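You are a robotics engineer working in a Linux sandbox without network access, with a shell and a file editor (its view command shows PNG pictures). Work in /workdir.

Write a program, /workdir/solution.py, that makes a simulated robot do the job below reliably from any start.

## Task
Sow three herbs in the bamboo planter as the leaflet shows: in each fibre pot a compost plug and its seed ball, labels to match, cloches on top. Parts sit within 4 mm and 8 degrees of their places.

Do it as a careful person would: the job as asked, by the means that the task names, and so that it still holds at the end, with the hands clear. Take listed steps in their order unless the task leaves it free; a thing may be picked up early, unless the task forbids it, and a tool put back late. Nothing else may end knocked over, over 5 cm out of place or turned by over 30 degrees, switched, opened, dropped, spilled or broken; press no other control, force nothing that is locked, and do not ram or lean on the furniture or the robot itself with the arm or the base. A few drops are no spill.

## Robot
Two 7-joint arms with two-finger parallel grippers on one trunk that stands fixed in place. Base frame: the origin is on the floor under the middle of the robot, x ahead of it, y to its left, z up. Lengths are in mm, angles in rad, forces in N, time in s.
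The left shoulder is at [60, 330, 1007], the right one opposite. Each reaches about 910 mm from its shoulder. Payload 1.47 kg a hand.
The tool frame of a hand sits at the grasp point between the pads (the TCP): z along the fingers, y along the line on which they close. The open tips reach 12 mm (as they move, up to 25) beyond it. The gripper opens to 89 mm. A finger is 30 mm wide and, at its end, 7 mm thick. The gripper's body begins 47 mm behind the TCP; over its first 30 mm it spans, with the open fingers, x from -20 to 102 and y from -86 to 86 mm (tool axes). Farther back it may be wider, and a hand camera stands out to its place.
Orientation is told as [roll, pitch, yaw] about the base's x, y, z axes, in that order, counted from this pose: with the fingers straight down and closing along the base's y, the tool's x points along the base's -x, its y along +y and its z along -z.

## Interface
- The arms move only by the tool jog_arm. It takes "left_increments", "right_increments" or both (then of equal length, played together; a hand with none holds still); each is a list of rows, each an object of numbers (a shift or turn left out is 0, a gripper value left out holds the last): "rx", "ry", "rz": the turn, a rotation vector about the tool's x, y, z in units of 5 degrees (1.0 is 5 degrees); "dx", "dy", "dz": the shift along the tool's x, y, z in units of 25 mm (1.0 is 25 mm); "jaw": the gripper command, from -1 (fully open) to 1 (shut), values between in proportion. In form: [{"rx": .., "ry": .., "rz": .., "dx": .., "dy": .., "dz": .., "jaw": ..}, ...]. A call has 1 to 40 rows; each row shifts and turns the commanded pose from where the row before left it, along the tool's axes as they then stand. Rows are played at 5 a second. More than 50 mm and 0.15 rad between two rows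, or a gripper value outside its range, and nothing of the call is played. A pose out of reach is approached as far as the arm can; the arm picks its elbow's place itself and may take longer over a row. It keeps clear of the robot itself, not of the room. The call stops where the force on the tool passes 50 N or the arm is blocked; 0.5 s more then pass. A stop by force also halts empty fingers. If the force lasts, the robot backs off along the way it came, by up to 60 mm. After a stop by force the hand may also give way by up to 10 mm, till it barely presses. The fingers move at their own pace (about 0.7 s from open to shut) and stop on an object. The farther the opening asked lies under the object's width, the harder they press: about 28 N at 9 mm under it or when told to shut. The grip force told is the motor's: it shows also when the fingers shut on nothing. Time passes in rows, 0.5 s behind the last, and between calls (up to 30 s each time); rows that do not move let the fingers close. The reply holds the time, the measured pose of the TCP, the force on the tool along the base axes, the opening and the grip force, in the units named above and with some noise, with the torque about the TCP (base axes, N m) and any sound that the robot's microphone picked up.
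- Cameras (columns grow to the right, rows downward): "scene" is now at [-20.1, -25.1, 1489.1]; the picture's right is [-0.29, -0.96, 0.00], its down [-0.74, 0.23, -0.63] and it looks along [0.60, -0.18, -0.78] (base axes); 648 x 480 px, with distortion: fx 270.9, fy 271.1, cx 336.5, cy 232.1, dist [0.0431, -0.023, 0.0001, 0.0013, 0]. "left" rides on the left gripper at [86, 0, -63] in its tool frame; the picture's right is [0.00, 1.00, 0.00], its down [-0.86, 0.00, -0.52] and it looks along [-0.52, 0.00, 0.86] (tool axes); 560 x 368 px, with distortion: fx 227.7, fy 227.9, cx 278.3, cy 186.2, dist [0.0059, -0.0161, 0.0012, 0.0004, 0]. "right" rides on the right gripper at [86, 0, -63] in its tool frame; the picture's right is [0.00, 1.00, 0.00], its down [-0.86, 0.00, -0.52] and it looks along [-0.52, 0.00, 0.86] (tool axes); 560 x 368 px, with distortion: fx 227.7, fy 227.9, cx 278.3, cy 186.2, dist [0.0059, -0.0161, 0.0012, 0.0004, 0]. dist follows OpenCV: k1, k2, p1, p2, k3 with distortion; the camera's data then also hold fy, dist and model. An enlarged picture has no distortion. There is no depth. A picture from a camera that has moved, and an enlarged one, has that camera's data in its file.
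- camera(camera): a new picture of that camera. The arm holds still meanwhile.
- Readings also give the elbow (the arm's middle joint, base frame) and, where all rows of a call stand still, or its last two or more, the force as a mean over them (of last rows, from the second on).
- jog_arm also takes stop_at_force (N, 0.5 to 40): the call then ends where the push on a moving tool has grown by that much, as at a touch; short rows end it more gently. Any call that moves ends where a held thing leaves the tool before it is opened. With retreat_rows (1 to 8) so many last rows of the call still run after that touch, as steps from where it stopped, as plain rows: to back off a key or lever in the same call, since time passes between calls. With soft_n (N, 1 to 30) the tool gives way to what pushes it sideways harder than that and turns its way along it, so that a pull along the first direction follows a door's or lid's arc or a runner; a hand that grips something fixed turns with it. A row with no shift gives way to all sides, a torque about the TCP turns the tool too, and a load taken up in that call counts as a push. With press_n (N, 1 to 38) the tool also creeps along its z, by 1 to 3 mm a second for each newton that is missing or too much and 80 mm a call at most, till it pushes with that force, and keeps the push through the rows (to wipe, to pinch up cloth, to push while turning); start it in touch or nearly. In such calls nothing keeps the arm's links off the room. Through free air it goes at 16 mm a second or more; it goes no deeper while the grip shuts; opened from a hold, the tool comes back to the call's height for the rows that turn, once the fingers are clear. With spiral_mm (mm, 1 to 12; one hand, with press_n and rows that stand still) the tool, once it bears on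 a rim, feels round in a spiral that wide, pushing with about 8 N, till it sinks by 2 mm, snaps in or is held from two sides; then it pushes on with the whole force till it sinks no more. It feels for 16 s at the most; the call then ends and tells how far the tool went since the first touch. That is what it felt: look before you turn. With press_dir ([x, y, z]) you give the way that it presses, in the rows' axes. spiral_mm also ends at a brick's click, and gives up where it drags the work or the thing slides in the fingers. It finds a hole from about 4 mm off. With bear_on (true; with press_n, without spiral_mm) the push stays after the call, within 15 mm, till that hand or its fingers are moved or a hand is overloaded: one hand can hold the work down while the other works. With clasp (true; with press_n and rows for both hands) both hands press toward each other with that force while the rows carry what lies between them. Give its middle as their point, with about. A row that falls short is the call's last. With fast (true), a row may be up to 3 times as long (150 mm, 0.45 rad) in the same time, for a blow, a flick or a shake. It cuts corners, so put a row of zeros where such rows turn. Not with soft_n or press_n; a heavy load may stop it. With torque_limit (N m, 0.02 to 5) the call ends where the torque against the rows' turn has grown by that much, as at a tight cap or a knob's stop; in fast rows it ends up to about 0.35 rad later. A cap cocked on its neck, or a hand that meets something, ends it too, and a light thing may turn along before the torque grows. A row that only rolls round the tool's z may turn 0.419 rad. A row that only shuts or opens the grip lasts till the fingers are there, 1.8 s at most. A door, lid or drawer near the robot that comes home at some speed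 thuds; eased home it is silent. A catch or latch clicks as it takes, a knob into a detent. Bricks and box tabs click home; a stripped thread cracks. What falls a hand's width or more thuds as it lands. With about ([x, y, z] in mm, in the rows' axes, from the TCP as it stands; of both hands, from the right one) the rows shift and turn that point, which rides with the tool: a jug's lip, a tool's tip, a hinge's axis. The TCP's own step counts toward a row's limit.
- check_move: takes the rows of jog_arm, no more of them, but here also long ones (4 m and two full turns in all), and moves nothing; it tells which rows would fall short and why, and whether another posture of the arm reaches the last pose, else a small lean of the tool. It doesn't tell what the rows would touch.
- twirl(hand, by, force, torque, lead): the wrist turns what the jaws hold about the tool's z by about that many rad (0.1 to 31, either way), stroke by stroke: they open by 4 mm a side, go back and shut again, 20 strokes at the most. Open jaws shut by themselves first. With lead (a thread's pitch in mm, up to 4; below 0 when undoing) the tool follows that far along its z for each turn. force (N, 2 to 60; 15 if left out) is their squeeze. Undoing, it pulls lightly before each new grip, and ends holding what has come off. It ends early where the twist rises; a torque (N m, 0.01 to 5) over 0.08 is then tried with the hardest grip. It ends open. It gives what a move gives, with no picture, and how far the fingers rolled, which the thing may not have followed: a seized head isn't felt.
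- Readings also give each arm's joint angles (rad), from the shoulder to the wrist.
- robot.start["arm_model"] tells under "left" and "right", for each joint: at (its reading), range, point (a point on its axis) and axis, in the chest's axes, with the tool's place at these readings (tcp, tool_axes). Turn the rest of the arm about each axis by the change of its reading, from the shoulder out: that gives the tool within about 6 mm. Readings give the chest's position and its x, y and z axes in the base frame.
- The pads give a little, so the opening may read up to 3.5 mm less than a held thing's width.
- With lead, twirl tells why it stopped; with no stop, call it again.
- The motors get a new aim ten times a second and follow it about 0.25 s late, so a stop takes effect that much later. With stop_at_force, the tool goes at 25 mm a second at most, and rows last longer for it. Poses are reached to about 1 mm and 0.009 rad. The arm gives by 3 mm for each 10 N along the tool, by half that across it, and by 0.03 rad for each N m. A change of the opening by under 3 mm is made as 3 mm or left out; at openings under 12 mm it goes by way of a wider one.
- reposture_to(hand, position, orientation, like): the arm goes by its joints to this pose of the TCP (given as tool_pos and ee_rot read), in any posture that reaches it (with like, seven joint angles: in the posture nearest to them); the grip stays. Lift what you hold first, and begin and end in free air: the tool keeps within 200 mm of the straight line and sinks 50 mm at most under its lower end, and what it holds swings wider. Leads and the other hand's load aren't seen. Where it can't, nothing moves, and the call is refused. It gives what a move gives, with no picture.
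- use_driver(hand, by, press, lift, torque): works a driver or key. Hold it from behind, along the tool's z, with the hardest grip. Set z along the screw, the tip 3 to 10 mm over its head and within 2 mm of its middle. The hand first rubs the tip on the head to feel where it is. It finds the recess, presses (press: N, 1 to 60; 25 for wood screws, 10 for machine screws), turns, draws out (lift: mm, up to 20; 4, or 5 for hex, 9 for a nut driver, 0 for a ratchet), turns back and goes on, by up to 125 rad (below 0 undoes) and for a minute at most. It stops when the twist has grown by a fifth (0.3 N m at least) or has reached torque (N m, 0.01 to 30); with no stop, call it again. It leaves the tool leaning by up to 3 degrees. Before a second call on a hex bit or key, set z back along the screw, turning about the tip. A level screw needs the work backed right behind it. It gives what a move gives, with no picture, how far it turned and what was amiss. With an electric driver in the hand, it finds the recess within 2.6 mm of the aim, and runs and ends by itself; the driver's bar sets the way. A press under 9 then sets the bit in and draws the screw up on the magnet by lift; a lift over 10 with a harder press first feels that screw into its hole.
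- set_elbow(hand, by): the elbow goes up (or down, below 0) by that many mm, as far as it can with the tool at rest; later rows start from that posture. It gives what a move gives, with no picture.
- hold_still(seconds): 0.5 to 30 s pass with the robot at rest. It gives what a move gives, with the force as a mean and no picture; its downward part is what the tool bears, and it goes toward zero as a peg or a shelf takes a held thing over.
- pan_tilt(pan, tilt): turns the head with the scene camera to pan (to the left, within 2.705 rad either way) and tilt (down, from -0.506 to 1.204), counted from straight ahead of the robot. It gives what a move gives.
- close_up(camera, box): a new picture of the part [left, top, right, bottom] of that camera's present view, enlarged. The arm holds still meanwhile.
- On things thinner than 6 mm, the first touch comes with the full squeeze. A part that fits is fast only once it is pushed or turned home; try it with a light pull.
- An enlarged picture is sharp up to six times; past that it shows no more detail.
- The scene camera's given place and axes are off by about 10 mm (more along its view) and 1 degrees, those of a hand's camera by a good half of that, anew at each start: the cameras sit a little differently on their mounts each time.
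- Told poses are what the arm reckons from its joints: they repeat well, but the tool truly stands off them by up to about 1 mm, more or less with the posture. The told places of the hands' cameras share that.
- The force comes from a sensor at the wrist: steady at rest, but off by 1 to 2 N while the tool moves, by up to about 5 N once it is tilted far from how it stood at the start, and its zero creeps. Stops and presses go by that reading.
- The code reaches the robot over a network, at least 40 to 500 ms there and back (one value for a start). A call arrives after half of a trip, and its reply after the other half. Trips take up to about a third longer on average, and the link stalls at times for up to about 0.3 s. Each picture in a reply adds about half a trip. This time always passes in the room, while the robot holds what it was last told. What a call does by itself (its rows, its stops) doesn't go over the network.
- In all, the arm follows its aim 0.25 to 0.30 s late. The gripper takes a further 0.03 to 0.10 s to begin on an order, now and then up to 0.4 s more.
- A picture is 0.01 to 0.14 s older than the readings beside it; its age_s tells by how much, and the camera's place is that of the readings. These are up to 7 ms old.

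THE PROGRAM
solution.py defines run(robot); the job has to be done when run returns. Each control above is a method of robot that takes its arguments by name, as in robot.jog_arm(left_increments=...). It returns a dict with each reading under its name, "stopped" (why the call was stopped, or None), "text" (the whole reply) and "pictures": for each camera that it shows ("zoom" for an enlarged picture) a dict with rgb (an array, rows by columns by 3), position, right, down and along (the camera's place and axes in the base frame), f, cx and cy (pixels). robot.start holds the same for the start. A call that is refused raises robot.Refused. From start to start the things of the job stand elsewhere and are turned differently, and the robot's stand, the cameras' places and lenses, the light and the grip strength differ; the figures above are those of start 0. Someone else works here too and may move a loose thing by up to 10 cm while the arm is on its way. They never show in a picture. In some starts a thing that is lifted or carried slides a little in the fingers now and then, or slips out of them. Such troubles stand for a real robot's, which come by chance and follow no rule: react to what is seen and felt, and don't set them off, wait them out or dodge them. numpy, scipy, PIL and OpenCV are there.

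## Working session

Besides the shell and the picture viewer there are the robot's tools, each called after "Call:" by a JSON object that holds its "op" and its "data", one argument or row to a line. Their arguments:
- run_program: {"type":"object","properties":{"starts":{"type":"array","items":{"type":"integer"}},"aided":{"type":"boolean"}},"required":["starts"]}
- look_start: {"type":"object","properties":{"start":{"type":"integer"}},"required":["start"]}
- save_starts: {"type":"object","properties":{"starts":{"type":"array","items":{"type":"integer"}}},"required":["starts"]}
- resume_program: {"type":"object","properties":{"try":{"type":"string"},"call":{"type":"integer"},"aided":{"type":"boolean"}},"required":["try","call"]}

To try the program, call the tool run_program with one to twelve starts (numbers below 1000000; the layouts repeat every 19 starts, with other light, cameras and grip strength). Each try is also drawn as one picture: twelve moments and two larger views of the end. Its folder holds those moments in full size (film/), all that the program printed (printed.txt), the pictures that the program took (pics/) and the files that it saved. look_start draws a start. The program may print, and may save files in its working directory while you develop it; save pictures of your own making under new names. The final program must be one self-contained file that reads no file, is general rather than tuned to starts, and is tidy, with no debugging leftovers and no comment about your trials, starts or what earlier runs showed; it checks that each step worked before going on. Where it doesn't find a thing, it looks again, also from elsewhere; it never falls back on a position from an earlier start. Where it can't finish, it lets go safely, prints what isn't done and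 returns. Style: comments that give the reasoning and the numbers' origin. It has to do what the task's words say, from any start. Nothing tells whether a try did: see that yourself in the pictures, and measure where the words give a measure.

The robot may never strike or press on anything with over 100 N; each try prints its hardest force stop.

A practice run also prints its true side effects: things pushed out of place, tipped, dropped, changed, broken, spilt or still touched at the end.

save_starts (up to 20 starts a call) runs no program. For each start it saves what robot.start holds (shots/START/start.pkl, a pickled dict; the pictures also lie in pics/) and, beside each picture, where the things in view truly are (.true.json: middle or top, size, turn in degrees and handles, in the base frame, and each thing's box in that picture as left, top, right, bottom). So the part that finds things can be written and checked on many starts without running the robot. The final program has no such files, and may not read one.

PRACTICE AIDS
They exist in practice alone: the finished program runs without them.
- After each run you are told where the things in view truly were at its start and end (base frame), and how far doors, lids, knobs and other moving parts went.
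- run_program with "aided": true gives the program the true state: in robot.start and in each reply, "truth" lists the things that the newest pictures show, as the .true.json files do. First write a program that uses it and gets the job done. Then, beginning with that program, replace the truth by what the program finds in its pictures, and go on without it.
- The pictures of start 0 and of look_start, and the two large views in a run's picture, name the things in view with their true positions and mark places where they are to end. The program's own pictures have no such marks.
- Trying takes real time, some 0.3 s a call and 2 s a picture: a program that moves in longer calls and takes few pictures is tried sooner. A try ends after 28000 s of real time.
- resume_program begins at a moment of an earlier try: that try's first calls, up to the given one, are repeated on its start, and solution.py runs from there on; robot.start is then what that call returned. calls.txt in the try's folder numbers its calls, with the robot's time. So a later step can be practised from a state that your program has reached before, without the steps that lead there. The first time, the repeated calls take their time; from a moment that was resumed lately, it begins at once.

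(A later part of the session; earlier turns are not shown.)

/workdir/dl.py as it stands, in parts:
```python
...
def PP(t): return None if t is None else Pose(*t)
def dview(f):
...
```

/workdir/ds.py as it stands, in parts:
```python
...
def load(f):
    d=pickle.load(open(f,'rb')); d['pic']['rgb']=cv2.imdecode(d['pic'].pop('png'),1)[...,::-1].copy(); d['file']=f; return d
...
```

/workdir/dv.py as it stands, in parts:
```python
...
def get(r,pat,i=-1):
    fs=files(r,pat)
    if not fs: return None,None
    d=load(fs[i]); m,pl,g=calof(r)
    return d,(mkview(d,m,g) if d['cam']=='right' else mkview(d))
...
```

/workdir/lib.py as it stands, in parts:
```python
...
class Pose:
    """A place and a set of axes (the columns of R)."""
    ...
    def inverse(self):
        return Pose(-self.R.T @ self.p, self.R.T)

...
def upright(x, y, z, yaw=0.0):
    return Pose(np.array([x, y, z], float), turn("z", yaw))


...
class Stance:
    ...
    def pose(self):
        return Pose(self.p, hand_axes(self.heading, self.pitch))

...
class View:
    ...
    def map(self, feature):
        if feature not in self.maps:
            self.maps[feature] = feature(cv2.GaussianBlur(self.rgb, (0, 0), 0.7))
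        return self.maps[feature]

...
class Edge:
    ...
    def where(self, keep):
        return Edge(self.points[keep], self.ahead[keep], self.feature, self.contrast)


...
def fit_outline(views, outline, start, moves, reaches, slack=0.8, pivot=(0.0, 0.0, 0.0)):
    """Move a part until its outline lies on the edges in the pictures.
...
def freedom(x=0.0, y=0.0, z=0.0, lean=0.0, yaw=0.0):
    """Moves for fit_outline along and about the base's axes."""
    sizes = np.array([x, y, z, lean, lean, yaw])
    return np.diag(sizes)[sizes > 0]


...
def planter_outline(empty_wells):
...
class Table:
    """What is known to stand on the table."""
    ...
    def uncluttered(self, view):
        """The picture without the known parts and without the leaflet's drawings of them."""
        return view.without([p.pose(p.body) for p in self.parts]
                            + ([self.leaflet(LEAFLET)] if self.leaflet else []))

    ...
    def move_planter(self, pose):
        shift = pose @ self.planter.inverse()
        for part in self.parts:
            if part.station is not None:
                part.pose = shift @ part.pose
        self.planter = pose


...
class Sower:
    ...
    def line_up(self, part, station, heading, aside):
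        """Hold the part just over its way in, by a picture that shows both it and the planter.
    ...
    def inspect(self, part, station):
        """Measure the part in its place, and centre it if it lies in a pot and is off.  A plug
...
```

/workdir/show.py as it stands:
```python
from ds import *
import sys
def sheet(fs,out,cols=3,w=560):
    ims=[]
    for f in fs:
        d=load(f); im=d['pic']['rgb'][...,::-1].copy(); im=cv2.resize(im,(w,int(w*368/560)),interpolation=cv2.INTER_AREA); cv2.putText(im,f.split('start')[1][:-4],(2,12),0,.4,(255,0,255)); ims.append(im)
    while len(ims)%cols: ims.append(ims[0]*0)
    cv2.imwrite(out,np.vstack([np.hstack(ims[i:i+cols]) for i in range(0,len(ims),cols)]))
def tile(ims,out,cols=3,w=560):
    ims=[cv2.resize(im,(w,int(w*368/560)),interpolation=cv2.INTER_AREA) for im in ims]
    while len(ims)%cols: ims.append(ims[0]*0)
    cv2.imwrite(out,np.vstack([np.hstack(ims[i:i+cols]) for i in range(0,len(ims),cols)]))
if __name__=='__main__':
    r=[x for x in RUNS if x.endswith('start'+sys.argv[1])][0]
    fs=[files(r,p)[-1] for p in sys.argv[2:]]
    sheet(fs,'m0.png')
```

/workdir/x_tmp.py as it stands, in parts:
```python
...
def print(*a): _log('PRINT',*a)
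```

```bash
cd /workdir && grep -nE '^\[(19[0-9]|20[0-2]) ' runs/038_start14/log.txt | cut -c1-330; echo; grep -nE '^\[(55[3-9]|56[0-9]|57[0-9]) ' runs/038_start14/log.txt | cut -c1-330
```

```text
232:[190 336s] SABOTAGE red label 4
233:[191 337s] PRINT Station 1: the red label slipped out of the fingers.
234:[192 338s]   jaws 16.0 15.8 0.1
235:[193 341s]   move [ 609.2 -258.7  928.3] 151 20.0 top 928 {'pace': 40.0} err [ 0.2 -0.2 -0.3] [-0.  -0.2  0.1] q [-0.2  0.2  0.5  2.1 -0.5  0.7  1. ] F [-0.5, -0.2, -0.3] 15.8 0.1 
236:[194 342s]   jaws 89.0 88.8 0.1
237:[196 345s]   move [ 575.2 -319.9  928.3] 151 20.0 top 928 {'pace': 40.0} err [-0.8  0.5 -0.4] [-0.  -0.2  0.1] q [-0.3  0.   0.4  2.2 -0.3  0.6  0.8] F [-0.4, -0.1, -0.1] 88.8 0.1 
238:[196 345s]   jaws 89.0 88.8 0.1
239:[197 345s]   SEAT 52 red label 0 False
240:[197 345s] STRAY True red label FlatLabel [ 682.48 -313.98  739.42] 90 None | est-true [ 0.01  0.71 -1.58] tilt 90
241:[197 345s] PLAN red label 0 [ 682. -314.  739.] FlatLabel tilt 90 take 178 65 put 61 -25 [ 609. -154.  850.] True
242:[198 359s]   jaws 23.0 22.4 0.1
243:[199 363s]    reply ['stops so far: 1, the hardest at 50 N', 'stopped in row 17 (right hand): the force on the tool passed its limit at 50 N (the readings are from after the stop); the commanded pose is now the measured on'] [588.3, -250.7, 797.4] [-2.0, -1.2, 1.5] 22.4
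244:[199 363s]   move [ 589.4 -250.6  781.7] 178 65.0 top 928 {'pace': 40.0} err [-1.1 -0.1 15.7] [-0.1  0.   0.1] q [-0.3  0.4  0.5  2.4 -2.8  0.9  2.8] F [-2.0, -1.2, 1.5] 22.4 0.1 STOPPED
245:[199 363s] PRINT Station 1: the hand was stopped on its way.
246:[200 366s]    reply ['stops so far: 1, the hardest at 50 N'] [589.2, -251.0, 888.5] [-1.8, -0.7, 0.0] 22.4
247:[200 366s]   move [ 588.3 -250.7  888.3] 178 65.0 top 888 {'pace': 15.0} err [ 0.9 -0.3  0.2] [-0.2  0.  -0. ] q [-0.4  0.1  0.6  2.4 -2.7  0.6  2.8] F [-1.8, -0.7, 0.0] 22.4 0.0 
248:[201 369s]    reply ['stops so far: 1, the hardest at 50 N'] [563.8, -195.7, 928.3] [-0.6, -0.2, -0.1] 22.4
249:[201 369s]   move [ 562.5 -196.1  928.3] 151 20.0 top 928 {'pace': 40.0} err [ 1.3  0.4 -0. ] [0.1 0.2 0.2] q [-0.3  0.1  0.6  2.1 -0.5  0.7  1.2] F [-0.6, -0.2, -0.1] 22.4 0.1 
250:[202 371s]    reply ['stops so far: 1, the hardest at 50 N'] [563.8, -195.7, 928.4] [-0.4, 0.0, -0.1] 88.4
251:[202 371s]   jaws 89.0 88.4 0.1

968:[554 1012s]    reply ['stops so far: 2, the hardest at 50 N'] [621.8, -286.6, 928.2] [-0.9, -0.1, 0.3] 88.8
969:[554 1012s]   move [ 622.2 -286.5  928.3] 150 20.0 top 929 {'pace': 40.0} err [-0.4 -0.1 -0.1] [0.1 0.1 0. ] q [ 0.1  0.2  0.   2.  -0.3  0.7  0.9] F [-0.9, -0.1, 0.3] 88.8 0.1 
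970:[554 1012s]   jaws 89.0 88.8 0.1
971:[555 1012s]   SEAT 121 blue label 2 False
972:[555 1012s] STRAY True blue label FlatLabel [ 642.14 -348.43  739.36] 65 None | est-true [ 0.02 -0.09 -0.79] tilt 66
973:[555 1012s] PLAN blue label 2 [ 642. -348.  739.] FlatLabel tilt 65 take 50 -20 put 138 5 [321. -35. 763.] False
974:[556 1028s]    reply ['stops so far: 2, the hardest at 50 N'] [621.8, -286.5, 928.2] [-1.0, 0.0, 0.1] 22.4
975:[556 1028s]   jaws 23.0 22.4 0.1
976:[557 1033s]    reply ['stops so far: 2, the hardest at 50 N'] [709.7, -361.3, 825.0] [-0.8, -0.5, 0.0] 22.4
977:[557 1033s]   move [ 709.9 -361.2  825.7] 50 -20.3 top 928 {'pace': 40.0} err [-0.2 -0.1 -0.7] [-0.   0.  -0.2] q [-0.1  0.6 -0.   1.6  0.5  0.7  1.8] F [-0.8, -0.5, 0.0] 22.4 0.0 
978:[559 1036s]    reply ['stops so far: 2, the hardest at 50 N'] [664.2, -322.8, 825.8] [-1.1, -0.6, 0.0] 22.4
979:[559 1036s]   move [ 664.2 -322.4  825.7] 50 -20.3 top 826 {'pace': 40.0} err [-0.  -0.4  0.1] [-0.   0.  -0.2] q [-0.   0.5 -0.   1.9  0.5  0.6  1.8] F [-1.1, -0.6, 0.0] 22.4 0.1 
980:[560 1036s]   fit 123 blue label m 0.77 seen 1.00 d [-0.18 -1.19  0.94] tilt 65.7 | est-true [-0.78 -0.56 -0.56] tilt 66
981:[561 1039s]    reply ['stops so far: 2, the hardest at 50 N'] [663.8, -321.6, 783.1] [-0.8, -0.7, -0.1] 22.4
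982:[561 1039s]   move [ 663.3 -322.3  782.4] 51 -19.3 top 782 {'pace': 6.0, 'touch': 4.0} err [0.5 0.7 0.7] [-0.3 -0.1 -0. ] q [-0.   0.6  0.   1.9  0.5  0.6  1.8] F [-0.8, -0.7, -0.1] 22.4 0.1 
983:[562 1040s]    reply ['stops so far: 2, the hardest at 50 N'] [663.9, -321.7, 783.2] [-0.8, -0.5, 0.4] 15.8
984:[562 1040s]   jaws 9.0 15.8 18.5
985:[563 1042s]    reply ['stops so far: 2, the hardest at 50 N'] [663.6, -322.0, 816.8] [-0.8, -0.6, -0.2] 15.8
986:[563 1042s]   move [ 663.9 -321.7  817.2] 51 -19.2 top 817 {'pace': 12.0} err [-0.3 -0.3 -0.4] [-0.1 -0.1  0. ] q [-0.   0.5 -0.   1.9  0.5  0.6  1.8] F [-0.8, -0.6, -0.2] 15.8 18.3 
987:[564 1047s]    reply ['stops so far: 2, the hardest at 50 N'] [321.0, -34.7, 798.3] [-0.7, 0.1, -0.2] 15.8
988:[564 1047s]   move [321.  -34.9 797.5] 138 5.0 top 837 {'pace': 30.0} err [-0.   0.2  0.8] [0.  0.2 0. ] q [ 0.5  0.1  0.4  2.5 -0.2  0.6  1.8] F [-0.7, 0.1, -0.2] 15.8 18.8 
989:[565 1050s]    reply ['stops so far: 2, the hardest at 50 N', "stopped in row 11 (right hand): the force on the tool changed by as much as was asked; the commanded pose now lies on the row's line, as far along as the tool g"] [321.3, -35.2, 765.9] [-0.8, -0.3, 0.8] 15.8
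990:[565 1050s]   move [321.  -34.9 759.5] 138 5.0 top 759 {'pace': 4.0, 'touch': 3.0} err [ 0.3 -0.3  6.4] [0.  0.2 0. ] q [ 0.5  0.2  0.3  2.5 -0.3  0.5  1.9] F [-0.8, -0.3, 0.8] 15.8 19.1 STOPPED
991:[566 1051s]    reply ['stops so far: 2, the hardest at 50 N'] [321.3, -35.2, 765.9] [-0.4, -0.1, -0.2] 23.1
992:[566 1051s]   jaws 23.0 23.1 0.1
993:[567 1053s]    reply ['stops so far: 2, the hardest at 50 N'] [321.0, -35.4, 810.8] [-0.4, -0.1, -0.4] 23.1
994:[567 1053s]   move [321.3 -35.2 810.9] 138 4.9 top 811 {'pace': 15.0} err [-0.3 -0.2 -0.1] [-0.1  0.1 -0. ] q [ 0.5  0.   0.4  2.5 -0.2  0.6  1.7] F [-0.4, -0.1, -0.4] 23.1 0.1 
995:[567 1053s] PLAN blue label 2 [358. -69. 739.] FlatLabel tilt 90 take 138 55 put 60 -35 [ 763. -239.  846.] True
996:[567 1053s]   jaws 23.0 23.1 0.1
997:[568 1056s]    reply ['stops so far: 2, the hardest at 50 N'] [250.6, -52.2, 783.6] [-1.5, 0.4, 0.2] 23.1
998:[568 1056s]   move [250.3 -52.5 784.1] 138 55.0 top 811 {'pace': 40.0} err [ 0.3  0.3 -0.5] [-0.  -0.2  0.1] q [ 0.9  0.4  0.5  2.3 -0.9  1.4  2.9] F [-1.5, 0.4, 0.2] 23.1 0.0 
999:[570 1059s]    reply ['stops so far: 2, the hardest at 50 N'] [290.6, -8.7, 783.9] [-1.6, 0.1, 0.0] 23.1
1000:[570 1059s]   move [290.4  -7.8 784.1] 138 55.0 top 784 {'pace': 40.0} err [ 0.2 -0.9 -0.2] [-0.1 -0.  -0.1] q [ 0.9  0.5  0.5  2.1 -1.   1.4  2.8] F [-1.6, 0.1, 0.0] 23.1 0.1 
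1001:[571 1059s]   fit 125 blue label m 1.00 seen 0.85 d [0.21 0.88 1.16] tilt 90.6 | est-true [-0.54 -0.04 -0.9 ] tilt 90
1002:[572 1061s]    reply ['stops so far: 2, the hardest at 50 N', "stopped in row 5 (right hand): the force on the tool changed by as much as was asked; the commanded pose now lies on the row's line, as far along as the tool go"] [290.4, -7.5, 766.2] [-1.7, 0.6, 0.7] 23.1
1003:[572 1061s]   move [290.9  -6.9 763.5] 138 55.6 top 763 {'pace': 6.0, 'touch': 4.0} err [-0.5 -0.6  2.7] [0.2 0.4 0. ] q [ 1.   0.6  0.4  2.1 -1.   1.4  2.8] F [-1.7, 0.6, 0.7] 23.1 0.0 STOPPED
1004:[573 1062s]    reply ['stops so far: 2, the hardest at 50 N'] [290.3, -7.7, 766.3] [-1.3, 0.3, 0.2] 15.8
1005:[573 1062s]   jaws 9.0 15.8 17.3
1006:[574 1064s]    reply ['stops so far: 2, the hardest at 50 N'] [290.5, -7.6, 800.0] [-1.4, 0.2, 0.2] 15.8
1007:[574 1064s]   move [290.3  -7.7 800.3] 138 55.2 top 800 {'pace': 12.0} err [ 0.2  0.1 -0.3] [-0.  0.  0.] q [ 0.9  0.5  0.5  2.1 -1.   1.4  2.8] F [-1.4, 0.2, 0.2] 15.8 16.4 
1008:[575 1071s]    reply ['stops so far: 2, the hardest at 50 N'] [768.6, -227.0, 870.5] [-1.2, -0.8, -0.2] 15.8
1009:[575 1071s]   move [ 768.6 -227.1  870.6] 60 -35.4 top 921 {'pace': 30.0} err [-0.   0.1 -0.1] [ 0.1  0.  -0. ] q [-0.1  0.8  0.2  1.4  0.6  0.8  1.7] F [-1.2, -0.8, -0.2] 15.8 16.3 
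1010:[576 1071s]   fit 126 blue label m 1.00 seen 0.48 d [-0.87  1.69 -0.02] tilt 0.5 | est-true [ 0.58  1.52 -0.47] tilt 1
1011:[576 1071s]   fit 126 blue label m 1.00 seen 0.48 d [-0.87  1.69 -0.02] tilt 0.5 | est-true [ 0.58  1.52 -0.47] tilt 1
1012:[577 1071s] PRINT Station 3: the planter is not where it was.
1013:[578 1079s]    reply ['stops so far: 2, the hardest at 50 N'] [290.0, -8.5, 800.1] [-1.6, 0.2, 0.2] 15.8
1014:[578 1079s]   move [290.3  -7.7 800.3] 138 55.2 top 920 {'pace': 30.0} err [-0.3 -0.8 -0.2] [ 0.  -0.   0.1] q [ 1.   0.5  0.4  2.2 -1.   1.4  2.8] F [-1.6, 0.2, 0.2] 15.8 17.0 
1015:[579 1082s]    reply ['stops so far: 2, the hardest at 50 N'] [290.4, -7.6, 767.0] [-1.6, 0.0, 0.3] 15.8
1016:[579 1082s]   move [290.3  -7.7 766.3] 138 55.2 top 766 {'pace': 4.0, 'touch': 3.0} err [0.1 0.1 0.7] [ 0.1 -0.1  0.2] q [ 1.   0.6  0.4  2.1 -1.   1.4  2.8] F [-1.6, 0.0, 0.3] 15.8 16.8 
```

```bash
cd /workdir && grep -nE '^\[(22[4-9]|23[0-9]|24[0-9]|250) ' runs/038_start4/log.txt | cut -c1-330; grep -c . runs/038_start14/calls.txt; grep -E '^ *(19[7-9]|200)\b' runs/038_start14/calls.txt | cut -c1-400
```

```text
270:[224 398s]   move [ 432.4 -225.6  927.8] 136 20.0 top 928 {'pace': 40.0} err [-0.2 -0.2  0.1] [-0.2 -0.   0.1] q [-2.   0.4  2.4  2.5 -0.7  1.   1.7] F [0.3, 0.5, 0.7] 88.8 0.0 
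271:[224 398s]   jaws 89.0 88.8 0.0
272:[225 398s]   SEAT 63 yellow label 1 False
273:[225 398s] STRAY True yellow label FlatLabel [ 527.79 -335.11  754.07] 99 None | est-true [-0.09 -0.37 -3.27] tilt 100
274:[225 398s] PLAN yellow label 1 [ 528. -335.  754.] FlatLabel tilt 99 take 198 6 put 311 15 [311. -91. 758.] False
275:[226 414s]   jaws 23.0 22.8 0.1
276:[227 419s]   move [ 570.3 -258.6  799. ] 198 5.9 top 928 {'pace': 40.0} err [0.1 0.3 0.4] [0.1 0.1 0. ] q [-0.8  0.6  1.   2.1 -0.8  0.7  0.3] F [-0.3, 0.1, 0.1] 22.8 0.1 
277:[229 421s]   move [ 588.5 -315.8  799. ] 198 5.9 top 829 {'pace': 40.0} err [0.  0.5 0.1] [0.1 0.1 0. ] q [-0.9  0.6  1.   2.1 -0.8  0.7  0.2] F [-0.3, 0.1, 0.0] 22.8 0.0 
278:[230 421s]   fit 65 yellow label m 1.00 seen 0.87 d [-1.07  0.53  3.41] tilt 100.4 | est-true [-0.42 -0.14 -0.91] tilt 100
279:[231 423s]   move [ 588.5 -315.5  800.9] 197 4.6 top 801 {} err [0.4 0.6 0.3] [-0.3 -0.  -0.3] q [-0.9  0.6  1.   2.  -0.7  0.8  0.2] F [-0.5, 0.3, 0.1] 22.8 0.1 
280:[232 423s]   fit 66 yellow label m 1.00 seen 0.87 d [ 0.02 -0.03 -0.05] tilt 100.5 | est-true [-0.43 -0.2  -1.02] tilt 100
281:[233 426s]    reply ["stopped in row 9 (right hand): the force on the tool changed by as much as was asked; the commanded pose now lies on the row's line, as far along as the tool go"] [589.2, -314.5, 766.1] [-0.3, -0.2, 0.5] 22.8
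282:[233 426s]   move [ 588.6 -315.5  764.8] 197 4.5 top 765 {'pace': 6.0, 'touch': 4.0} err [0.6 1.  1.3] [-0.2  0.1  0.2] q [-0.8  0.7  0.9  2.  -0.8  0.7  0.3] F [-0.3, -0.2, 0.5] 22.8 0.0 STOPPED
283:[234 427s]   jaws 9.0 16.1 24.0
284:[235 428s]   move [ 589.1 -314.4  800.2] 197 4.4 top 800 {'pace': 12.0} err [-0.8  0.2 -0.2] [-0.2 -0.1 -0. ] q [-0.9  0.6  0.9  2.  -0.7  0.8  0.2] F [-0.3, 0.1, -0.3] 16.1 23.5 
285:[236 434s]   move [310.8 -91.1 791.7] 311 15.0 top 830 {'pace': 30.0} err [ 0.2 -0.3 -0.2] [0.3 0.1 0.1] q [-1.   0.8  1.5  2.6 -0.9  0.8 -1.1] F [-0.6, 0.3, -0.5] 16.1 23.7 
286:[237 436s]    reply ["stopped in row 8 (right hand): the force on the tool changed by as much as was asked; the commanded pose now lies on the row's line, as far along as the tool go"] [311.7, -91.1, 768.1] [-0.2, 0.7, 0.3] 16.1
287:[237 436s]   move [310.8 -91.1 753.7] 311 15.0 top 754 {'pace': 4.0, 'touch': 3.0} err [ 0.9  0.  14.4] [0.2 0.  0. ] q [-0.9  0.8  1.4  2.6 -0.9  0.7 -1. ] F [-0.2, 0.7, 0.3] 16.1 23.5 STOPPED
288:[238 438s]   jaws 23.0 22.8 0.0
289:[239 439s]   move [311.6 -91.1 813.1] 311 15.2 top 813 {'pace': 15.0} err [-0.6 -0.5  0.1] [-0.5 -0.1  0. ] q [-1.1  0.8  1.6  2.6 -0.8  0.8 -1.1] F [-0.5, 0.5, -0.8] 22.8 0.0 
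290:[239 439s] PLAN yellow label 1 [ 353. -137.  748.] FlatLabel tilt 90 take 131 55 put 46 -35 [ 677. -180.  845.] True
291:[239 439s]   jaws 23.0 22.8 0.0
292:[240 447s]   move [338.4 -29.  792.4] 131 55.0 top 813 {'pace': 40.0} err [ 0.4 -0.4 -0.5] [ 0.1  0.2 -0.1] q [-1.6 -1.   2.7  1.5  2.7 -1.2 -0.7] F [1.2, 2.1, 2.4] 22.8 0.2 
293:[242 450s]   move [293.1 -68.3 792.4] 131 55.0 top 792 {'pace': 40.0} err [0.2 0.1 0.3] [ 0.1  0.2 -0.1] q [-1.5 -0.9  2.7  1.8  2.7 -1.1 -0.6] F [1.3, 2.1, 2.1] 22.8 0.0 
294:[243 450s]   fit 68 yellow label m 1.00 seen 0.78 d [ 0.24 -0.86 -6.18] tilt 91.2 | est-true [-0.39  0.3  -0.53] tilt 90
295:[244 452s]   move [295.4 -66.2 784.2] 129 56.2 top 792 {'pace': 40.0} err [ 0.4  0.  -0. ] [-0.1  0.1  0. ] q [-1.5 -1.   2.7  1.7  2.7 -1.2 -0.6] F [1.5, 2.2, 2.0] 22.8 0.0 
296:[245 452s]   fit 69 yellow label m 0.97 seen 0.85 d [-0.03 -0.03 -0.16] tilt 90.6 | est-true [-0.3   0.4  -0.19] tilt 90
297:[246 454s]    reply ["stopped in row 6 (right hand): the force on the tool changed by as much as was asked; the commanded pose now lies on the row's line, as far along as the tool go"] [296.5, -67.2, 766.5] [1.5, 2.2, 2.6] 22.8
298:[246 454s]   move [295.7 -66.2 764.2] 128 55.6 top 764 {'pace': 6.0, 'touch': 4.0} err [ 0.8 -1.   2.3] [-0.1  0.1  0.1] q [-1.5 -1.   2.7  1.7  2.7 -1.1 -0.6] F [1.5, 2.2, 2.6] 22.8 0.1 STOPPED
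299:[247 456s]   jaws 9.0 16.1 18.9
300:[248 457s]   move [296.4 -67.2 800.5] 128 55.6 top 800 {'pace': 12.0} err [ 0.2 -0.1 -0.3] [-0.1  0.1  0. ] q [-1.5 -0.9  2.7  1.8  2.7 -1.2 -0.6] F [1.3, 1.9, 2.1] 16.1 19.0 
301:[249 461s]   move [ 686.3 -169.9  868.9] 46 -35.0 top 919 {'pace': 30.0} err [-184.5   48.1   51. ] [-40.7  17.7  36.7] q [-2.6 -0.7  3.   1.2  3.1 -1.3 -1. ] F [-0.2, 0.2, -0.1] 16.1 19.3 STOPPED
302:[249 461s] PRINT Station 2: the hand was stopped on its way.
303:[250 466s]   move [296.4 -67.2 800.5] 128 55.6 top 920 {'pace': 30.0} err [-0.8  0.   0.9] [0.1 0.2 0.2] q [-1.5 -0.9  2.7  1.8  2.7 -1.2 -0.7] F [1.3, 2.1, 2.3] 16.1 19.0 
900
197 345.1 s camera
198 359.4 s jog_arm
199 363.2 s jog_arm
200 365.7 s jog_arm
```

```bash
cd /workdir && sed -n '/^\[257 /,/^\[314 /p' runs/038_start14/log.txt | grep -v "stops so far: [0-9], the hardest at 50 N'\]" | sed -e 's/q \[[^]]*\]//' -e "s/'stops so far[^']*',//" -e 's/the commanded pose.*"\]//' | cut -c1-200 | head -60
```

```text
[257 542s]   SEAT 65 yellow label 1 False
[257 542s] STRAY True yellow label Label [ 689.65 -426.46  746.33] 0 None | est-true [-0.15  0.45 -1.17] tilt 0
[257 542s] PLAN yellow label 1 [ 690. -426.  746.] Label tilt 0 take 133 0 put 151 0 [ 696. -178.  844.] True
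[258 551s]   jaws 20.0 20.5 0.1
[259 554s]   move [ 645.8 -467.2  880.7] 133 0.0 top 928 {'pace': 40.0} err [0.2 0.6 0.1] [-0.1  0.2  0.1]  F [0.1, -0.5, -0.3] 20.1 0.1 
[261 556s]   move [ 690.  -426.6  880.7] 133 0.0 top 881 {'pace': 40.0} err [-0.4  0.4  0.4] [-0.1  0.2  0.1]  F [0.3, -0.4, -0.2] 20.1 0.2 
[262 556s]   fit 67 yellow label m 0.98 d [ 0.14 -0.73  1.22] tilt 0.0 yaw -45.7 | est-true [-0.2  -0.16  0.05] tilt 0
[263 556s]   fit 68 yellow label m 0.98 d [ 0.02 -0.03  0.01] tilt 0.1 yaw -45.7 | est-true [-0.19 -0.17  0.05] tilt 0
[264 560s]   move [ 689.8 -427.1  845. ] 134 0.0 top 845 {'pace': 6.0, 'touch': 4.0} err [-0.9 -0.1 -0.6] [-0.1  0.2 -0.1]  F [0.0, -0.2, -0.2] 20.1 0.0 
[265 561s]   jaws 0.0 2.3 24.4
[266 563s]   move [ 689.  -427.1  878.5] 134 -0.1 top 878 {'pace': 12.0} err [-0.7  0.5 -0.1] [-0.1  0.1  0. ]  F [0.1, -0.6, -0.2] 2.3 24.4 
[267 567s]   move [ 681.2 -170.4  876.3] 151 -0.1 top 918 {'pace': 30.0} err [-0.4 -0.2  0. ] [ 0.1 -0.2  0. ]  F [-0.1, -0.5, -0.3] 2.3 25.2 
[268 567s]   fit 69 yellow label m 1.00 seen 0.55 d [-0.78 -0.8  -0.  ] tilt 0.4 | est-true [ 0.21  0.16 -1.05] tilt 0
[268 567s]   fit 69 yellow label m 1.00 seen 0.55 d [-0.81 -0.8  -0.  ] tilt 0.4 | est-true [ 0.2   0.17 -1.05] tilt 0
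[268 567s]   planter [ 675.49 -214.87  772.32] -29.57
[269 569s]   move [ 684.  -166.6  876.3] 150 0.3 top 876 {} err [-0.5  0.1  0.5] [ 0.3  0.1 -0. ]  F [-0.1, -0.5, -0.3] 2.3 24.6 
[270 569s]   fit 70 yellow label m 1.00 seen 0.55 d [-0.08  0.01  0.  ] tilt 0.5 | est-true [ 0.71 -0.   -0.68] tilt 0
[270 569s]   fit 70 yellow label m 1.00 seen 0.55 d [-0.08  0.01  0.  ] tilt 0.5 | est-true [ 0.71 -0.   -0.68] tilt 0
[270 569s]   planter [ 675.48 -214.89  772.32] -29.62
[271 570s]   move [ 697.9 -174.5  876.3] 150 0.4 top 876 {} err [-1.   0.5 -0.1] [-0.2 -0.2 -0.1]  F [0.2, -0.6, -0.4] 2.3 24.0 
[272 572s]    reply [ "stopped in row 4 (right hand): the force on the tool changed by as much as was asked;  [697.1, -174.1, 870.4] [0.2, -0.3, 0.0] 2.3
[272 572s]   move [ 697.9 -174.5  843.3] 150 0.4 top 843 {'pace': 4.0, 'touch': 3.0} err [-0.8  0.4 27.1] [-0.2 -0.2 -0.1]  F [0.2, -0.3, 0.0] 2.3 24.5 STOPPED
[273 573s]   move [ 697.9 -174.5  876.3] 150 0.4 top 876 {'pace': 12.0} err [-0.4 -0.1 -0.1] [-0.2 -0.2 -0.1]  F [0.3, -0.4, -0.5] 2.3 24.0 
[274 575s]   move [ 683.9 -166.6  876.3] 150 0.4 top 886 {'pace': 30.0} err [-0.  -0.5  0. ] [ 0.3  0.4 -0.1]  F [0.4, -0.2, -0.3] 2.3 24.9 
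[275 575s]   fit 71 yellow label m 1.00 seen 0.55 d [-0.17 -0.01  0.  ] tilt 0.7 | est-true [ 0.94 -0.   -0.25] tilt 0
[275 575s]   fit 71 yellow label m 1.00 seen 0.55 d [-0.18 -0.01  0.  ] tilt 0.7 | est-true [ 0.94 -0.   -0.25] tilt 0
[275 575s]   planter [ 675.59 -214.69  772.32] -29.63
[276 577s]   move [ 697.8 -174.1  876.3] 150 0.6 top 876 {} err [-0.7  0.   0.2] [-0.2  0.2 -0.1]  F [-0.1, -0.1, -0.1] 2.3 25.1 
[277 578s]   move [ 697.8 -174.1  876.3] 150 0.6 top 876 {} err [-0.6  0.   0.3] [-0.2  0.2 -0.1]  F [0.0, -0.2, -0.2] 2.3 24.3 
[278 579s]   move [ 697.8 -174.1  876.3] 150 0.6 top 876 {} err [ 0.3 -0.4 -0.1] [-0.2  0.2 -0.1]  F [0.2, -0.4, -0.3] 2.3 24.2 
[279 581s]   move [ 697.8 -174.1  876.3] 150 0.6 top 876 {} err [ 0.4  0.6 -0.2] [ 0.3 -0.4 -0.1]  F [0.0, -0.5, -0.3] 2.3 24.3 
[280 582s]   move [ 697.8 -174.1  876.3] 150 0.6 top 876 {} err [-0.2 -0.2 -0.2] [-0.2  0.2 -0.1]  F [0.1, -0.5, -0.4] 2.3 24.9 
[281 583s]   move [ 697.8 -174.1  876.3] 150 0.6 top 876 {} err [-0.2 -0.2 -0.1] [-0.2  0.2 -0.1]  F [0.1, -0.5, -0.4] 2.3 24.5 
[282 585s]    reply [ "stopped in row 4 (right hand): the force on the tool changed by as much as was asked;  [698.3, -173.8, 870.3] [0.1, -0.8, 0.2] 2.3
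[282 585s]   move [ 697.8 -174.1  843.3] 150 0.6 top 843 {'pace': 4.0, 'touch': 3.0} err [ 0.5  0.3 27. ] [0.3 0.  0.5]  F [0.1, -0.8, 0.2] 2.3 24.7 STOPPED
[283 586s]   move [ 697.8 -174.1  876.3] 150 0.6 top 876 {'pace': 12.0} err [-1.  -0.5  0.1] [-0.2 -0.3  0. ]  F [0.2, -0.3, -0.3] 2.3 24.0 
[284 588s]   move [ 684.2 -165.6  876.3] 150 0.6 top 886 {'pace': 30.0} err [-0.3 -0.1  0.1] [-0.2  0.1 -0.5]  F [-0.1, -0.5, -0.2] 2.3 24.4 
[285 588s]   fit 72 yellow label m 1.00 seen 0.55 d [-0.01  0.   -0.  ] tilt 0.1 | est-true [ 0.6  -0.52  0.04] tilt 1
[285 588s]   fit 72 yellow label m 1.00 seen 0.55 d [-0.01  0.   -0.  ] tilt 0.1 | est-true [ 0.6  -0.52  0.04] tilt 1
[285 588s]   planter [ 675.51 -214.84  772.32] -29.58
[286 590s]   move [ 697.9 -173.6  876.3] 150 0.7 top 876 {} err [-1.2  0.7 -0.5] [-0.1  0.2 -0. ]  F [-0.1, -0.5, -0.4] 2.3 24.3 
[287 591s]   move [ 697.9 -173.6  876.3] 150 0.7 top 876 {} err [0.1 0.5 0. ] [-0.1  0.2 -0. ]  F [-0.1, -0.5, -0.1] 2.3 24.4 
[288 592s]    reply [ "stopped in row 4 (right hand): the force on the tool changed by as much as was asked;  [698.0, -173.0, 870.5] [0.2, -0.3, 0.0] 2.3
[288 592s]   move [ 697.9 -173.6  843.3] 150 0.7 top 843 {'pace': 4.0, 'touch': 3.0} err [ 0.1  0.6 27.2] [-0.1  0.2 -0. ]  F [0.2, -0.3, 0.0] 2.3 24.2 STOPPED
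[289 594s]   move [ 697.9 -173.6  876.3] 150 0.7 top 876 {'pace': 12.0} err [-0.3 -0.3 -0.2] [ 0.3 -0.5 -0. ]  F [0.0, -0.7, -0.2] 2.3 24.5 
[290 596s]   move [ 683.3 -166.9  876.3] 150 0.7 top 886 {'pace': 30.0} err [ 0.3 -0.4 -0.4] [-0.1  0.  -0. ]  F [0.2, -0.7, -0.3] 2.3 24.3 
[291 596s]   fit 73 yellow label m 1.00 seen 0.55 d [-0.13  0.02 -0.  ] tilt 0.1 | est-true [ 0.36 -0.29 -0.49] tilt 1
[291 596s]   fit 73 yellow label m 1.00 seen 0.55 d [-0.13  0.02 -0.  ] tilt 0.1 | est-true [ 0.36 -0.29 -0.49] tilt 1
[291 596s]   planter [ 675.48 -214.89  772.32] -29.65
[292 598s]   move [ 697.1 -174.9  876.2] 150 0.8 top 876 {} err [-0.8  0.3  0.1] [-0.   0.2  0.1]  F [0.1, -0.7, -0.6] 2.3 24.3 
[293 599s]   move [ 697.1 -174.9  876.2] 150 0.8 top 876 {} err [ 0.1 -0.1 -0.1] [-0.   0.2  0.1]  F [-0.1, -0.5, -0.5] 2.3 25.0 
[294 600s]    reply [ "stopped in row 4 (right hand): the force on the tool changed by as much as was asked;  [697.4, -174.7, 870.3] [0.0, -0.5, -0.4] 2.3
[294 600s]   move [ 697.1 -174.9  843.2] 150 0.8 top 843 {'pace': 4.0, 'touch': 3.0} err [ 0.3  0.2 27.1] [-0.   0.2  0.1]  F [0.0, -0.5, -0.4] 2.3 24.9 STOPPED
[295 602s]   move [ 697.1 -174.9  876.2] 150 0.8 top 876 {'pace': 12.0} err [-0.2 -0.1  0.1] [-0.  -0.3  0.1]  F [-0.1, -0.6, -0.8] 2.3 25.1 
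[296 604s]   move [ 684.3 -165.1  876.2] 150 0.8 top 886 {'pace': 30.0} err [-0.7  0.2  0.1] [-0.  -0.3  0.1]  F [0.2, -0.4, -0.2] 2.3 24.7 
[297 604s]   fit 74 yellow label m 1.00 seen 0.55 d [ 0.08 -0.01 -0.  ] tilt 0.4 | est-true [ 0.76  0.19 -0.08] tilt 1
[297 604s]   fit 74 yellow label m 1.00 seen 0.55 d [ 0.08 -0.01 -0.  ] tilt 0.4 | est-true [ 0.76  0.19 -0.08] tilt 1
[297 604s]   planter [ 675.55 -214.77  772.32] -29.61
[298 606s]   move [ 698.1 -172.9  876.3] 150 0.8 top 876 {} err [-0.3 -0.3 -0.4] [-0.   0.2 -0.4]  F [0.3, -0.5, -0.8] 2.3 24.8 
[299 607s]   move [ 698.1 -172.9  876.3] 150 0.8 top 876 {} err [-0.3 -0.3 -0.6] [-0.   0.2  0. ]  F [-0.1, -0.5, -0.7] 2.3 24.7 
```

```bash
cd /workdir && python - <<'E'
from dl import *
for i in (10,48,50,52,58,69,73,126,150):
    f=glob.glob(f'runs/038_start14/{i:03d}_*')[0]; d=load(f)
    t=[t for t in d['truth'] if 'planter' in t['name']]
    print(f[-22:], d['planter'][0].round(1), round(Pose(*d['planter']).yaw,2), [(x['name'],x['centre'],x.get('turn'),x.get('yaw')) for x in t])
E
python dl.py 038_start14 69 73 126 52
```

```text
start14/010_survey.pkl [ 674.5 -217.3  774. ] -28.22 [('bamboo planter', [674.0, -219.0, 757.0], None, -29.0)]
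t14/048_Label_take.pkl [ 673.6 -218.1  772.3] -29.11 [('bamboo planter', [674.0, -219.0, 757.0], None, -29.0)]
t14/050_Label_take.pkl [ 673.6 -218.1  772.3] -29.11 [('bamboo planter', [674.0, -219.0, 757.0], None, -29.0)]
start14/052_search.pkl [ 673.6 -218.1  772.3] -29.11 [('bamboo planter', [674.0, -219.0, 757.0], None, -29.0)]
start14/058_search.pkl [ 673.6 -218.1  772.3] -29.11 [('bamboo planter', [679.0, -219.0, 757.0], None, -30.0)]
069_Label1_line_up.pkl [ 673.6 -218.1  772.3] -29.11 [('bamboo planter', [682.0, -219.0, 757.0], None, -30.0)]
073_Label1_line_up.pkl [ 675.5 -214.8  772.3] -29.58 [('bamboo planter', [682.0, -219.0, 757.0], None, -30.0)]
FlatLabel2_line_up.pkl [ 675.5 -214.9  772.3] -29.64 [('bamboo planter', [682.0, -219.0, 757.0], None, -30.0)]
start14/150_search.pkl [ 675.5 -214.9  772.3] -29.64 [('bamboo planter', [682.0, -219.0, 757.0], None, -30.0)]
```

View /workdir/m0.png

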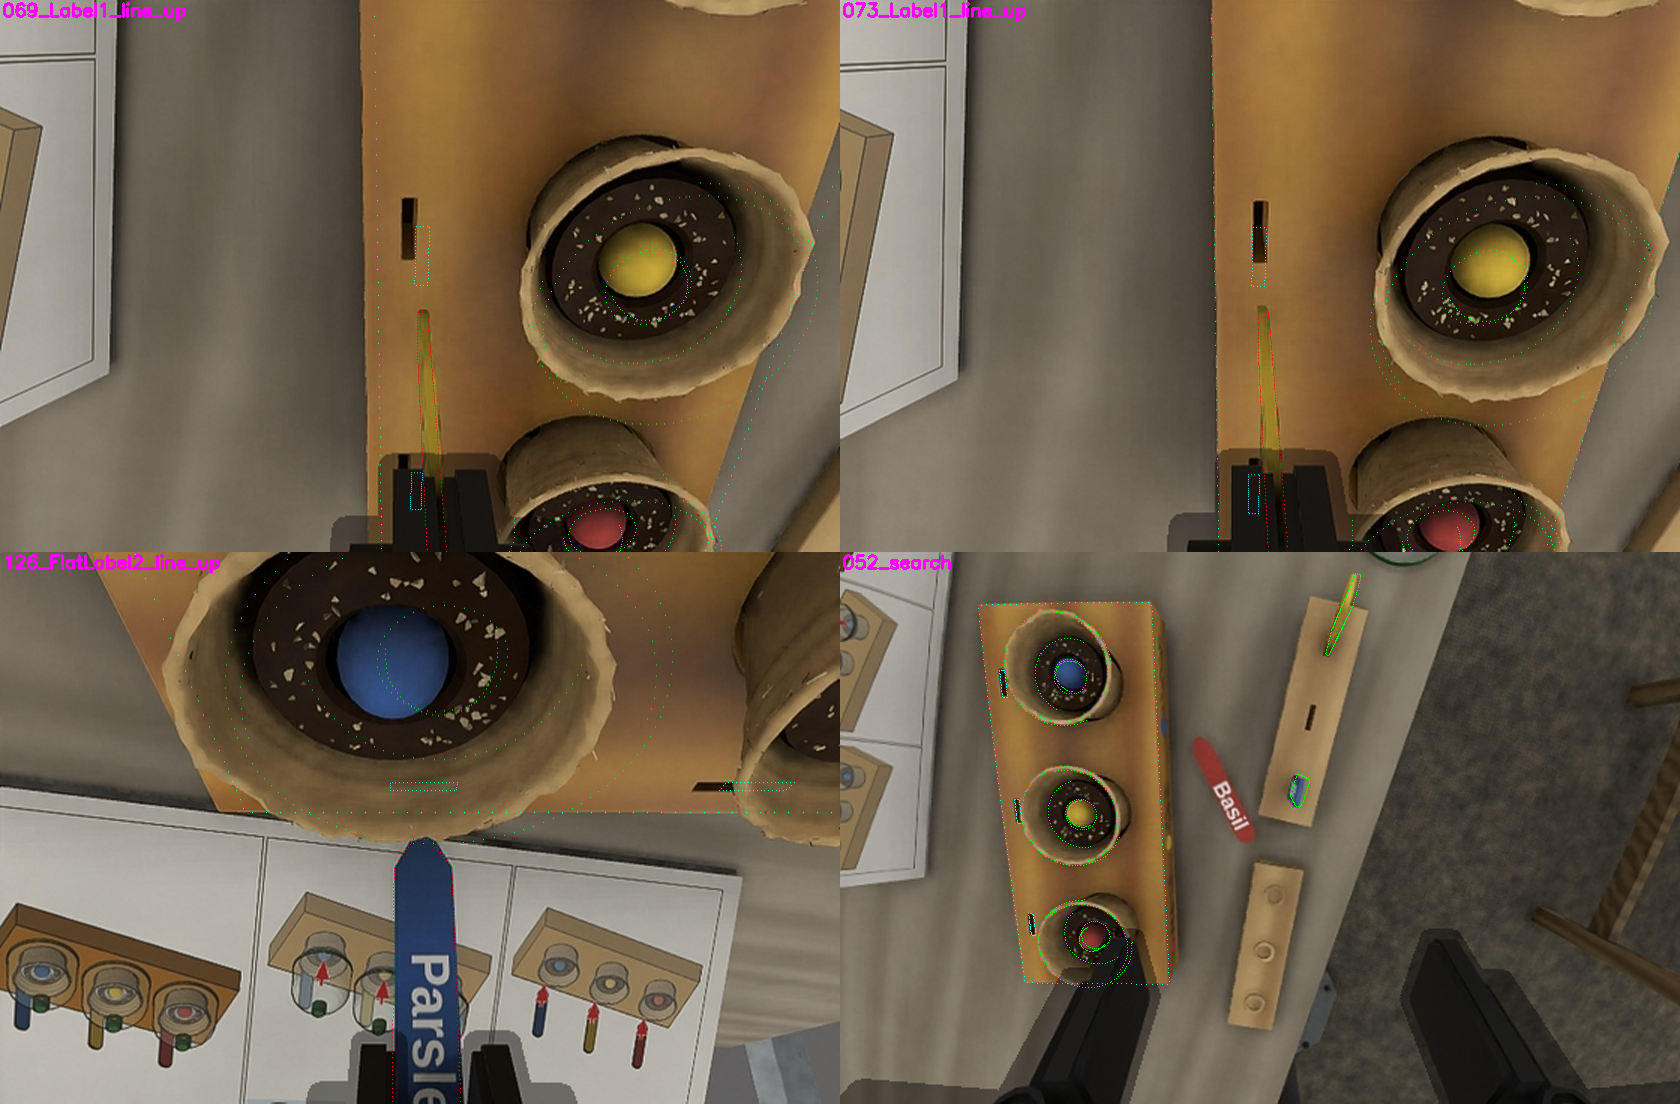

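```bash
cd /workdir && cat lib.py | head -20; cat > t_cross.py <<'E'
from dl import *
import lib,random,collections
from multiprocessing import Pool
fs=[f for f in sorted(glob.glob('runs/037_*/*line_up.pkl')+glob.glob('runs/037_*/*inspect.pkl'))]
def one(f):
    d,v=dview(f); T=lib.Table(PP(d['planter'])); T.parts=d['P']; T.leaflet=PP(d['leaflet'])
    empty=all(p.station is None for p in T.parts); out=planter_outline(empty)
    def cross(view,pose): return [e.where(abs(e.ahead[:,1])>0.7) for e in out(view,pose)]
    R=[]; base=T.planter
    for x in (0,7,-20,45,88):
        T.move_planter(base@upright(x,0,0)); u=T.uncluttered(v)
        fit=fit_outline([u],out,T.planter,freedom(2,2,yaw=1),(5,3,1.5,1))
        c=fit_outline([u],cross,fit.pose,freedom(0.1),(1.5,))
        n=sum(len(e.points) for e in cross(u,fit.pose))
        if x==0: base=fit.pose
        R.append((fit.match,c.match,c.seen*n,(base.inverse()(fit.pose.p))[0]))
    return f,np.array(R)
if __name__=='__main__':
    res=Pool(8).map(one,fs); A=np.array([r for _,r in res]); print(len(A))
    q=lambda a:np.percentile(a,[0,1,5,25,50,75,95,100]).round(2)
    for i,x in enumerate((0,7,-20,45,88)):
        bad=abs(A[:,i,3])>2 if i else np.ones(len(A),bool)
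        print(x,bad.sum(),'all',q(A[bad,i,0]),'cross',q(A[bad,i,1]),'n',q(A[bad,i,2]))
    for f,r in res:
        if r[0,1]<0.5: print(f[9:],r[0].round(2))
E
nproc; time python t_cross.py | head -50
```

```text
"""Sow three herbs in the bamboo planter, in the leaflet's order: pots, compost plugs,
seed balls, labels, cloches.

The right arm does the work and the left one is parked.  The head camera gives a first
survey.  The hand camera, calibrated on the planter, measures each part just before it is
gripped, again in the hand over its place, and once more after it has been let go.
Lengths are in mm, forces in N, headings and pitches in degrees, in the base frame.
"""
import copy
import functools
import itertools
from dataclasses import dataclass, field

import cv2
import numpy as np
from scipy.ndimage import map_coordinates, maximum_filter
from scipy.optimize import least_squares
from scipy.spatial.transform import Rotation

UP = np.array([0.0, 0.0, 1.0])
2
300
0 300 all [0.74 0.77 0.83 0.96 1.   1.   1.   1.  ] cross [0.   0.   0.   0.56 1.   1.   1.   1.  ] n [ 0.  0.  0.  8. 12. 29. 50. 59.]
7 288 all [0.18 0.31 0.44 0.72 0.77 0.82 1.   1.  ] cross [0.   0.   0.   0.   0.   0.   0.65 0.86] n [ 0.   0.   0.   8.  12.5 29.  50.  65. ]
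-20 300 all [0.   0.24 0.31 0.43 0.5  0.63 0.89 1.  ] cross [0. 0. 0. 0. 0. 0. 0. 0.] n [ 0.  0.  0.  8. 12. 29. 42. 49.]
45 300 all [0.   0.21 0.25 0.37 0.42 0.48 0.87 1.  ] cross [0. 0. 0. 0. 0. 0. 0. 0.] n [ 0.  0.  0.  8. 16. 23. 36. 44.]
88 300 all [0.17 0.17 0.18 0.33 0.88 0.94 1.   1.  ] cross [0.   0.   0.   0.   0.   0.68 1.   1.  ] n [ 0.  0.  0.  8. 14. 29. 29. 37.]
start21/022_Plug2_line_up.pkl [ 0.87  0.49 37.    0.  ]
start21/033_Ball2_line_up.pkl [ 0.87  0.49 45.    0.  ]
start21/034_Ball2_inspect.pkl [ 0.85  0.44 39.    0.  ]
start21/054_Label1_inspect.pkl [1. 0. 0. 0.]
start21/062_Cloche0_line_up.pkl [1. 0. 2. 0.]
start21/063_Cloche0_inspect.pkl [1. 0. 3. 0.]
start21/066_Cloche1_line_up.pkl [1. 0. 0. 0.]
start21/067_Cloche1_inspect.pkl [1. 0. 0. 0.]
start22/052_Label1_inspect.pkl [1. 0. 0. 0.]
start22/061_Label2_inspect.pkl [1. 0. 0. 0.]
start22/064_Cloche0_line_up.pkl [1. 0. 0. 0.]
start22/065_Cloche0_inspect.pkl [1. 0. 2. 0.]
start22/068_Cloche1_line_up.pkl [1. 0. 0. 0.]
start22/069_Cloche1_inspect.pkl [1. 0. 0. 0.]
start24/038_Ball2_line_up.pkl [ 0.83  0.41 37.    0.  ]
start24/055_Label1_inspect.pkl [1. 0. 0. 0.]
start24/062_Cloche0_line_up.pkl [1. 0. 0. 0.]
start24/066_Cloche1_line_up.pkl [1. 0. 0. 0.]
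start24/067_Cloche1_inspect.pkl [1. 0. 0. 0.]
start25/014_Pot2_inspect.pkl [ 0.8   0.49 51.    0.  ]
start25/051_Label1_inspect.pkl [1. 0. 0. 0.]
start25/056_Label2_inspect.pkl [1. 0. 0. 0.]
start25/059_Cloche0_line_up.pkl [1. 0. 0. 0.]
start25/063_Cloche1_line_up.pkl [1. 0. 0. 0.]
start25/064_Cloche1_inspect.pkl [1. 0. 0. 0.]
start26/012_Pot2_line_up.pkl [ 0.76  0.44 50.    0.  ]
start26/013_Pot2_inspect.pkl [ 0.84  0.48 52.    0.  ]
start26/033_Ball2_line_up.pkl [ 0.86  0.49 39.    0.  ]
start26/050_Label1_inspect.pkl [1. 0. 0. 0.]
start26/058_Cloche0_line_up.pkl [1. 0. 0. 0.]
start26/059_Cloche0_inspect.pkl [1. 0. 4. 0.]
start26/062_Cloche1_line_up.pkl [1. 0. 0. 0.]
start26/063_Cloche1_inspect.pkl [1. 0. 0. 0.]
start27/052_Label1_inspect.pkl [1. 0. 0. 0.]
start27/057_Label2_inspect.pkl [1. 0. 0. 0.]
start27/059_Cloche0_line_up.pkl [1. 0. 1. 0.]
start27/062_Cloche1_line_up.pkl [1. 0. 0. 0.]
start27/063_Cloche1_inspect.pkl [1. 0. 0. 0.]
start28/012_Pot2_line_up.pkl [ 0.74  0.42 50.    0.  ]
start28/013_Pot2_inspect.pkl [ 0.75  0.37 51.    0.  ]
start28/026_Plug2_line_up.pkl [ 0.87  0.47 34.    0.  ]
start28/027_Plug2_inspect.pkl [ 0.82  0.35 37.    0.  ]
start28/037_Ball2_line_up.pkl [ 0.83  0.36 45.    0.  ]
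start28/038_Ball2_inspect.pkl [ 0.81  0.28 40.    0.  ]
real	0m26.582s
user	0m50.286s
sys	0m1.292s
```

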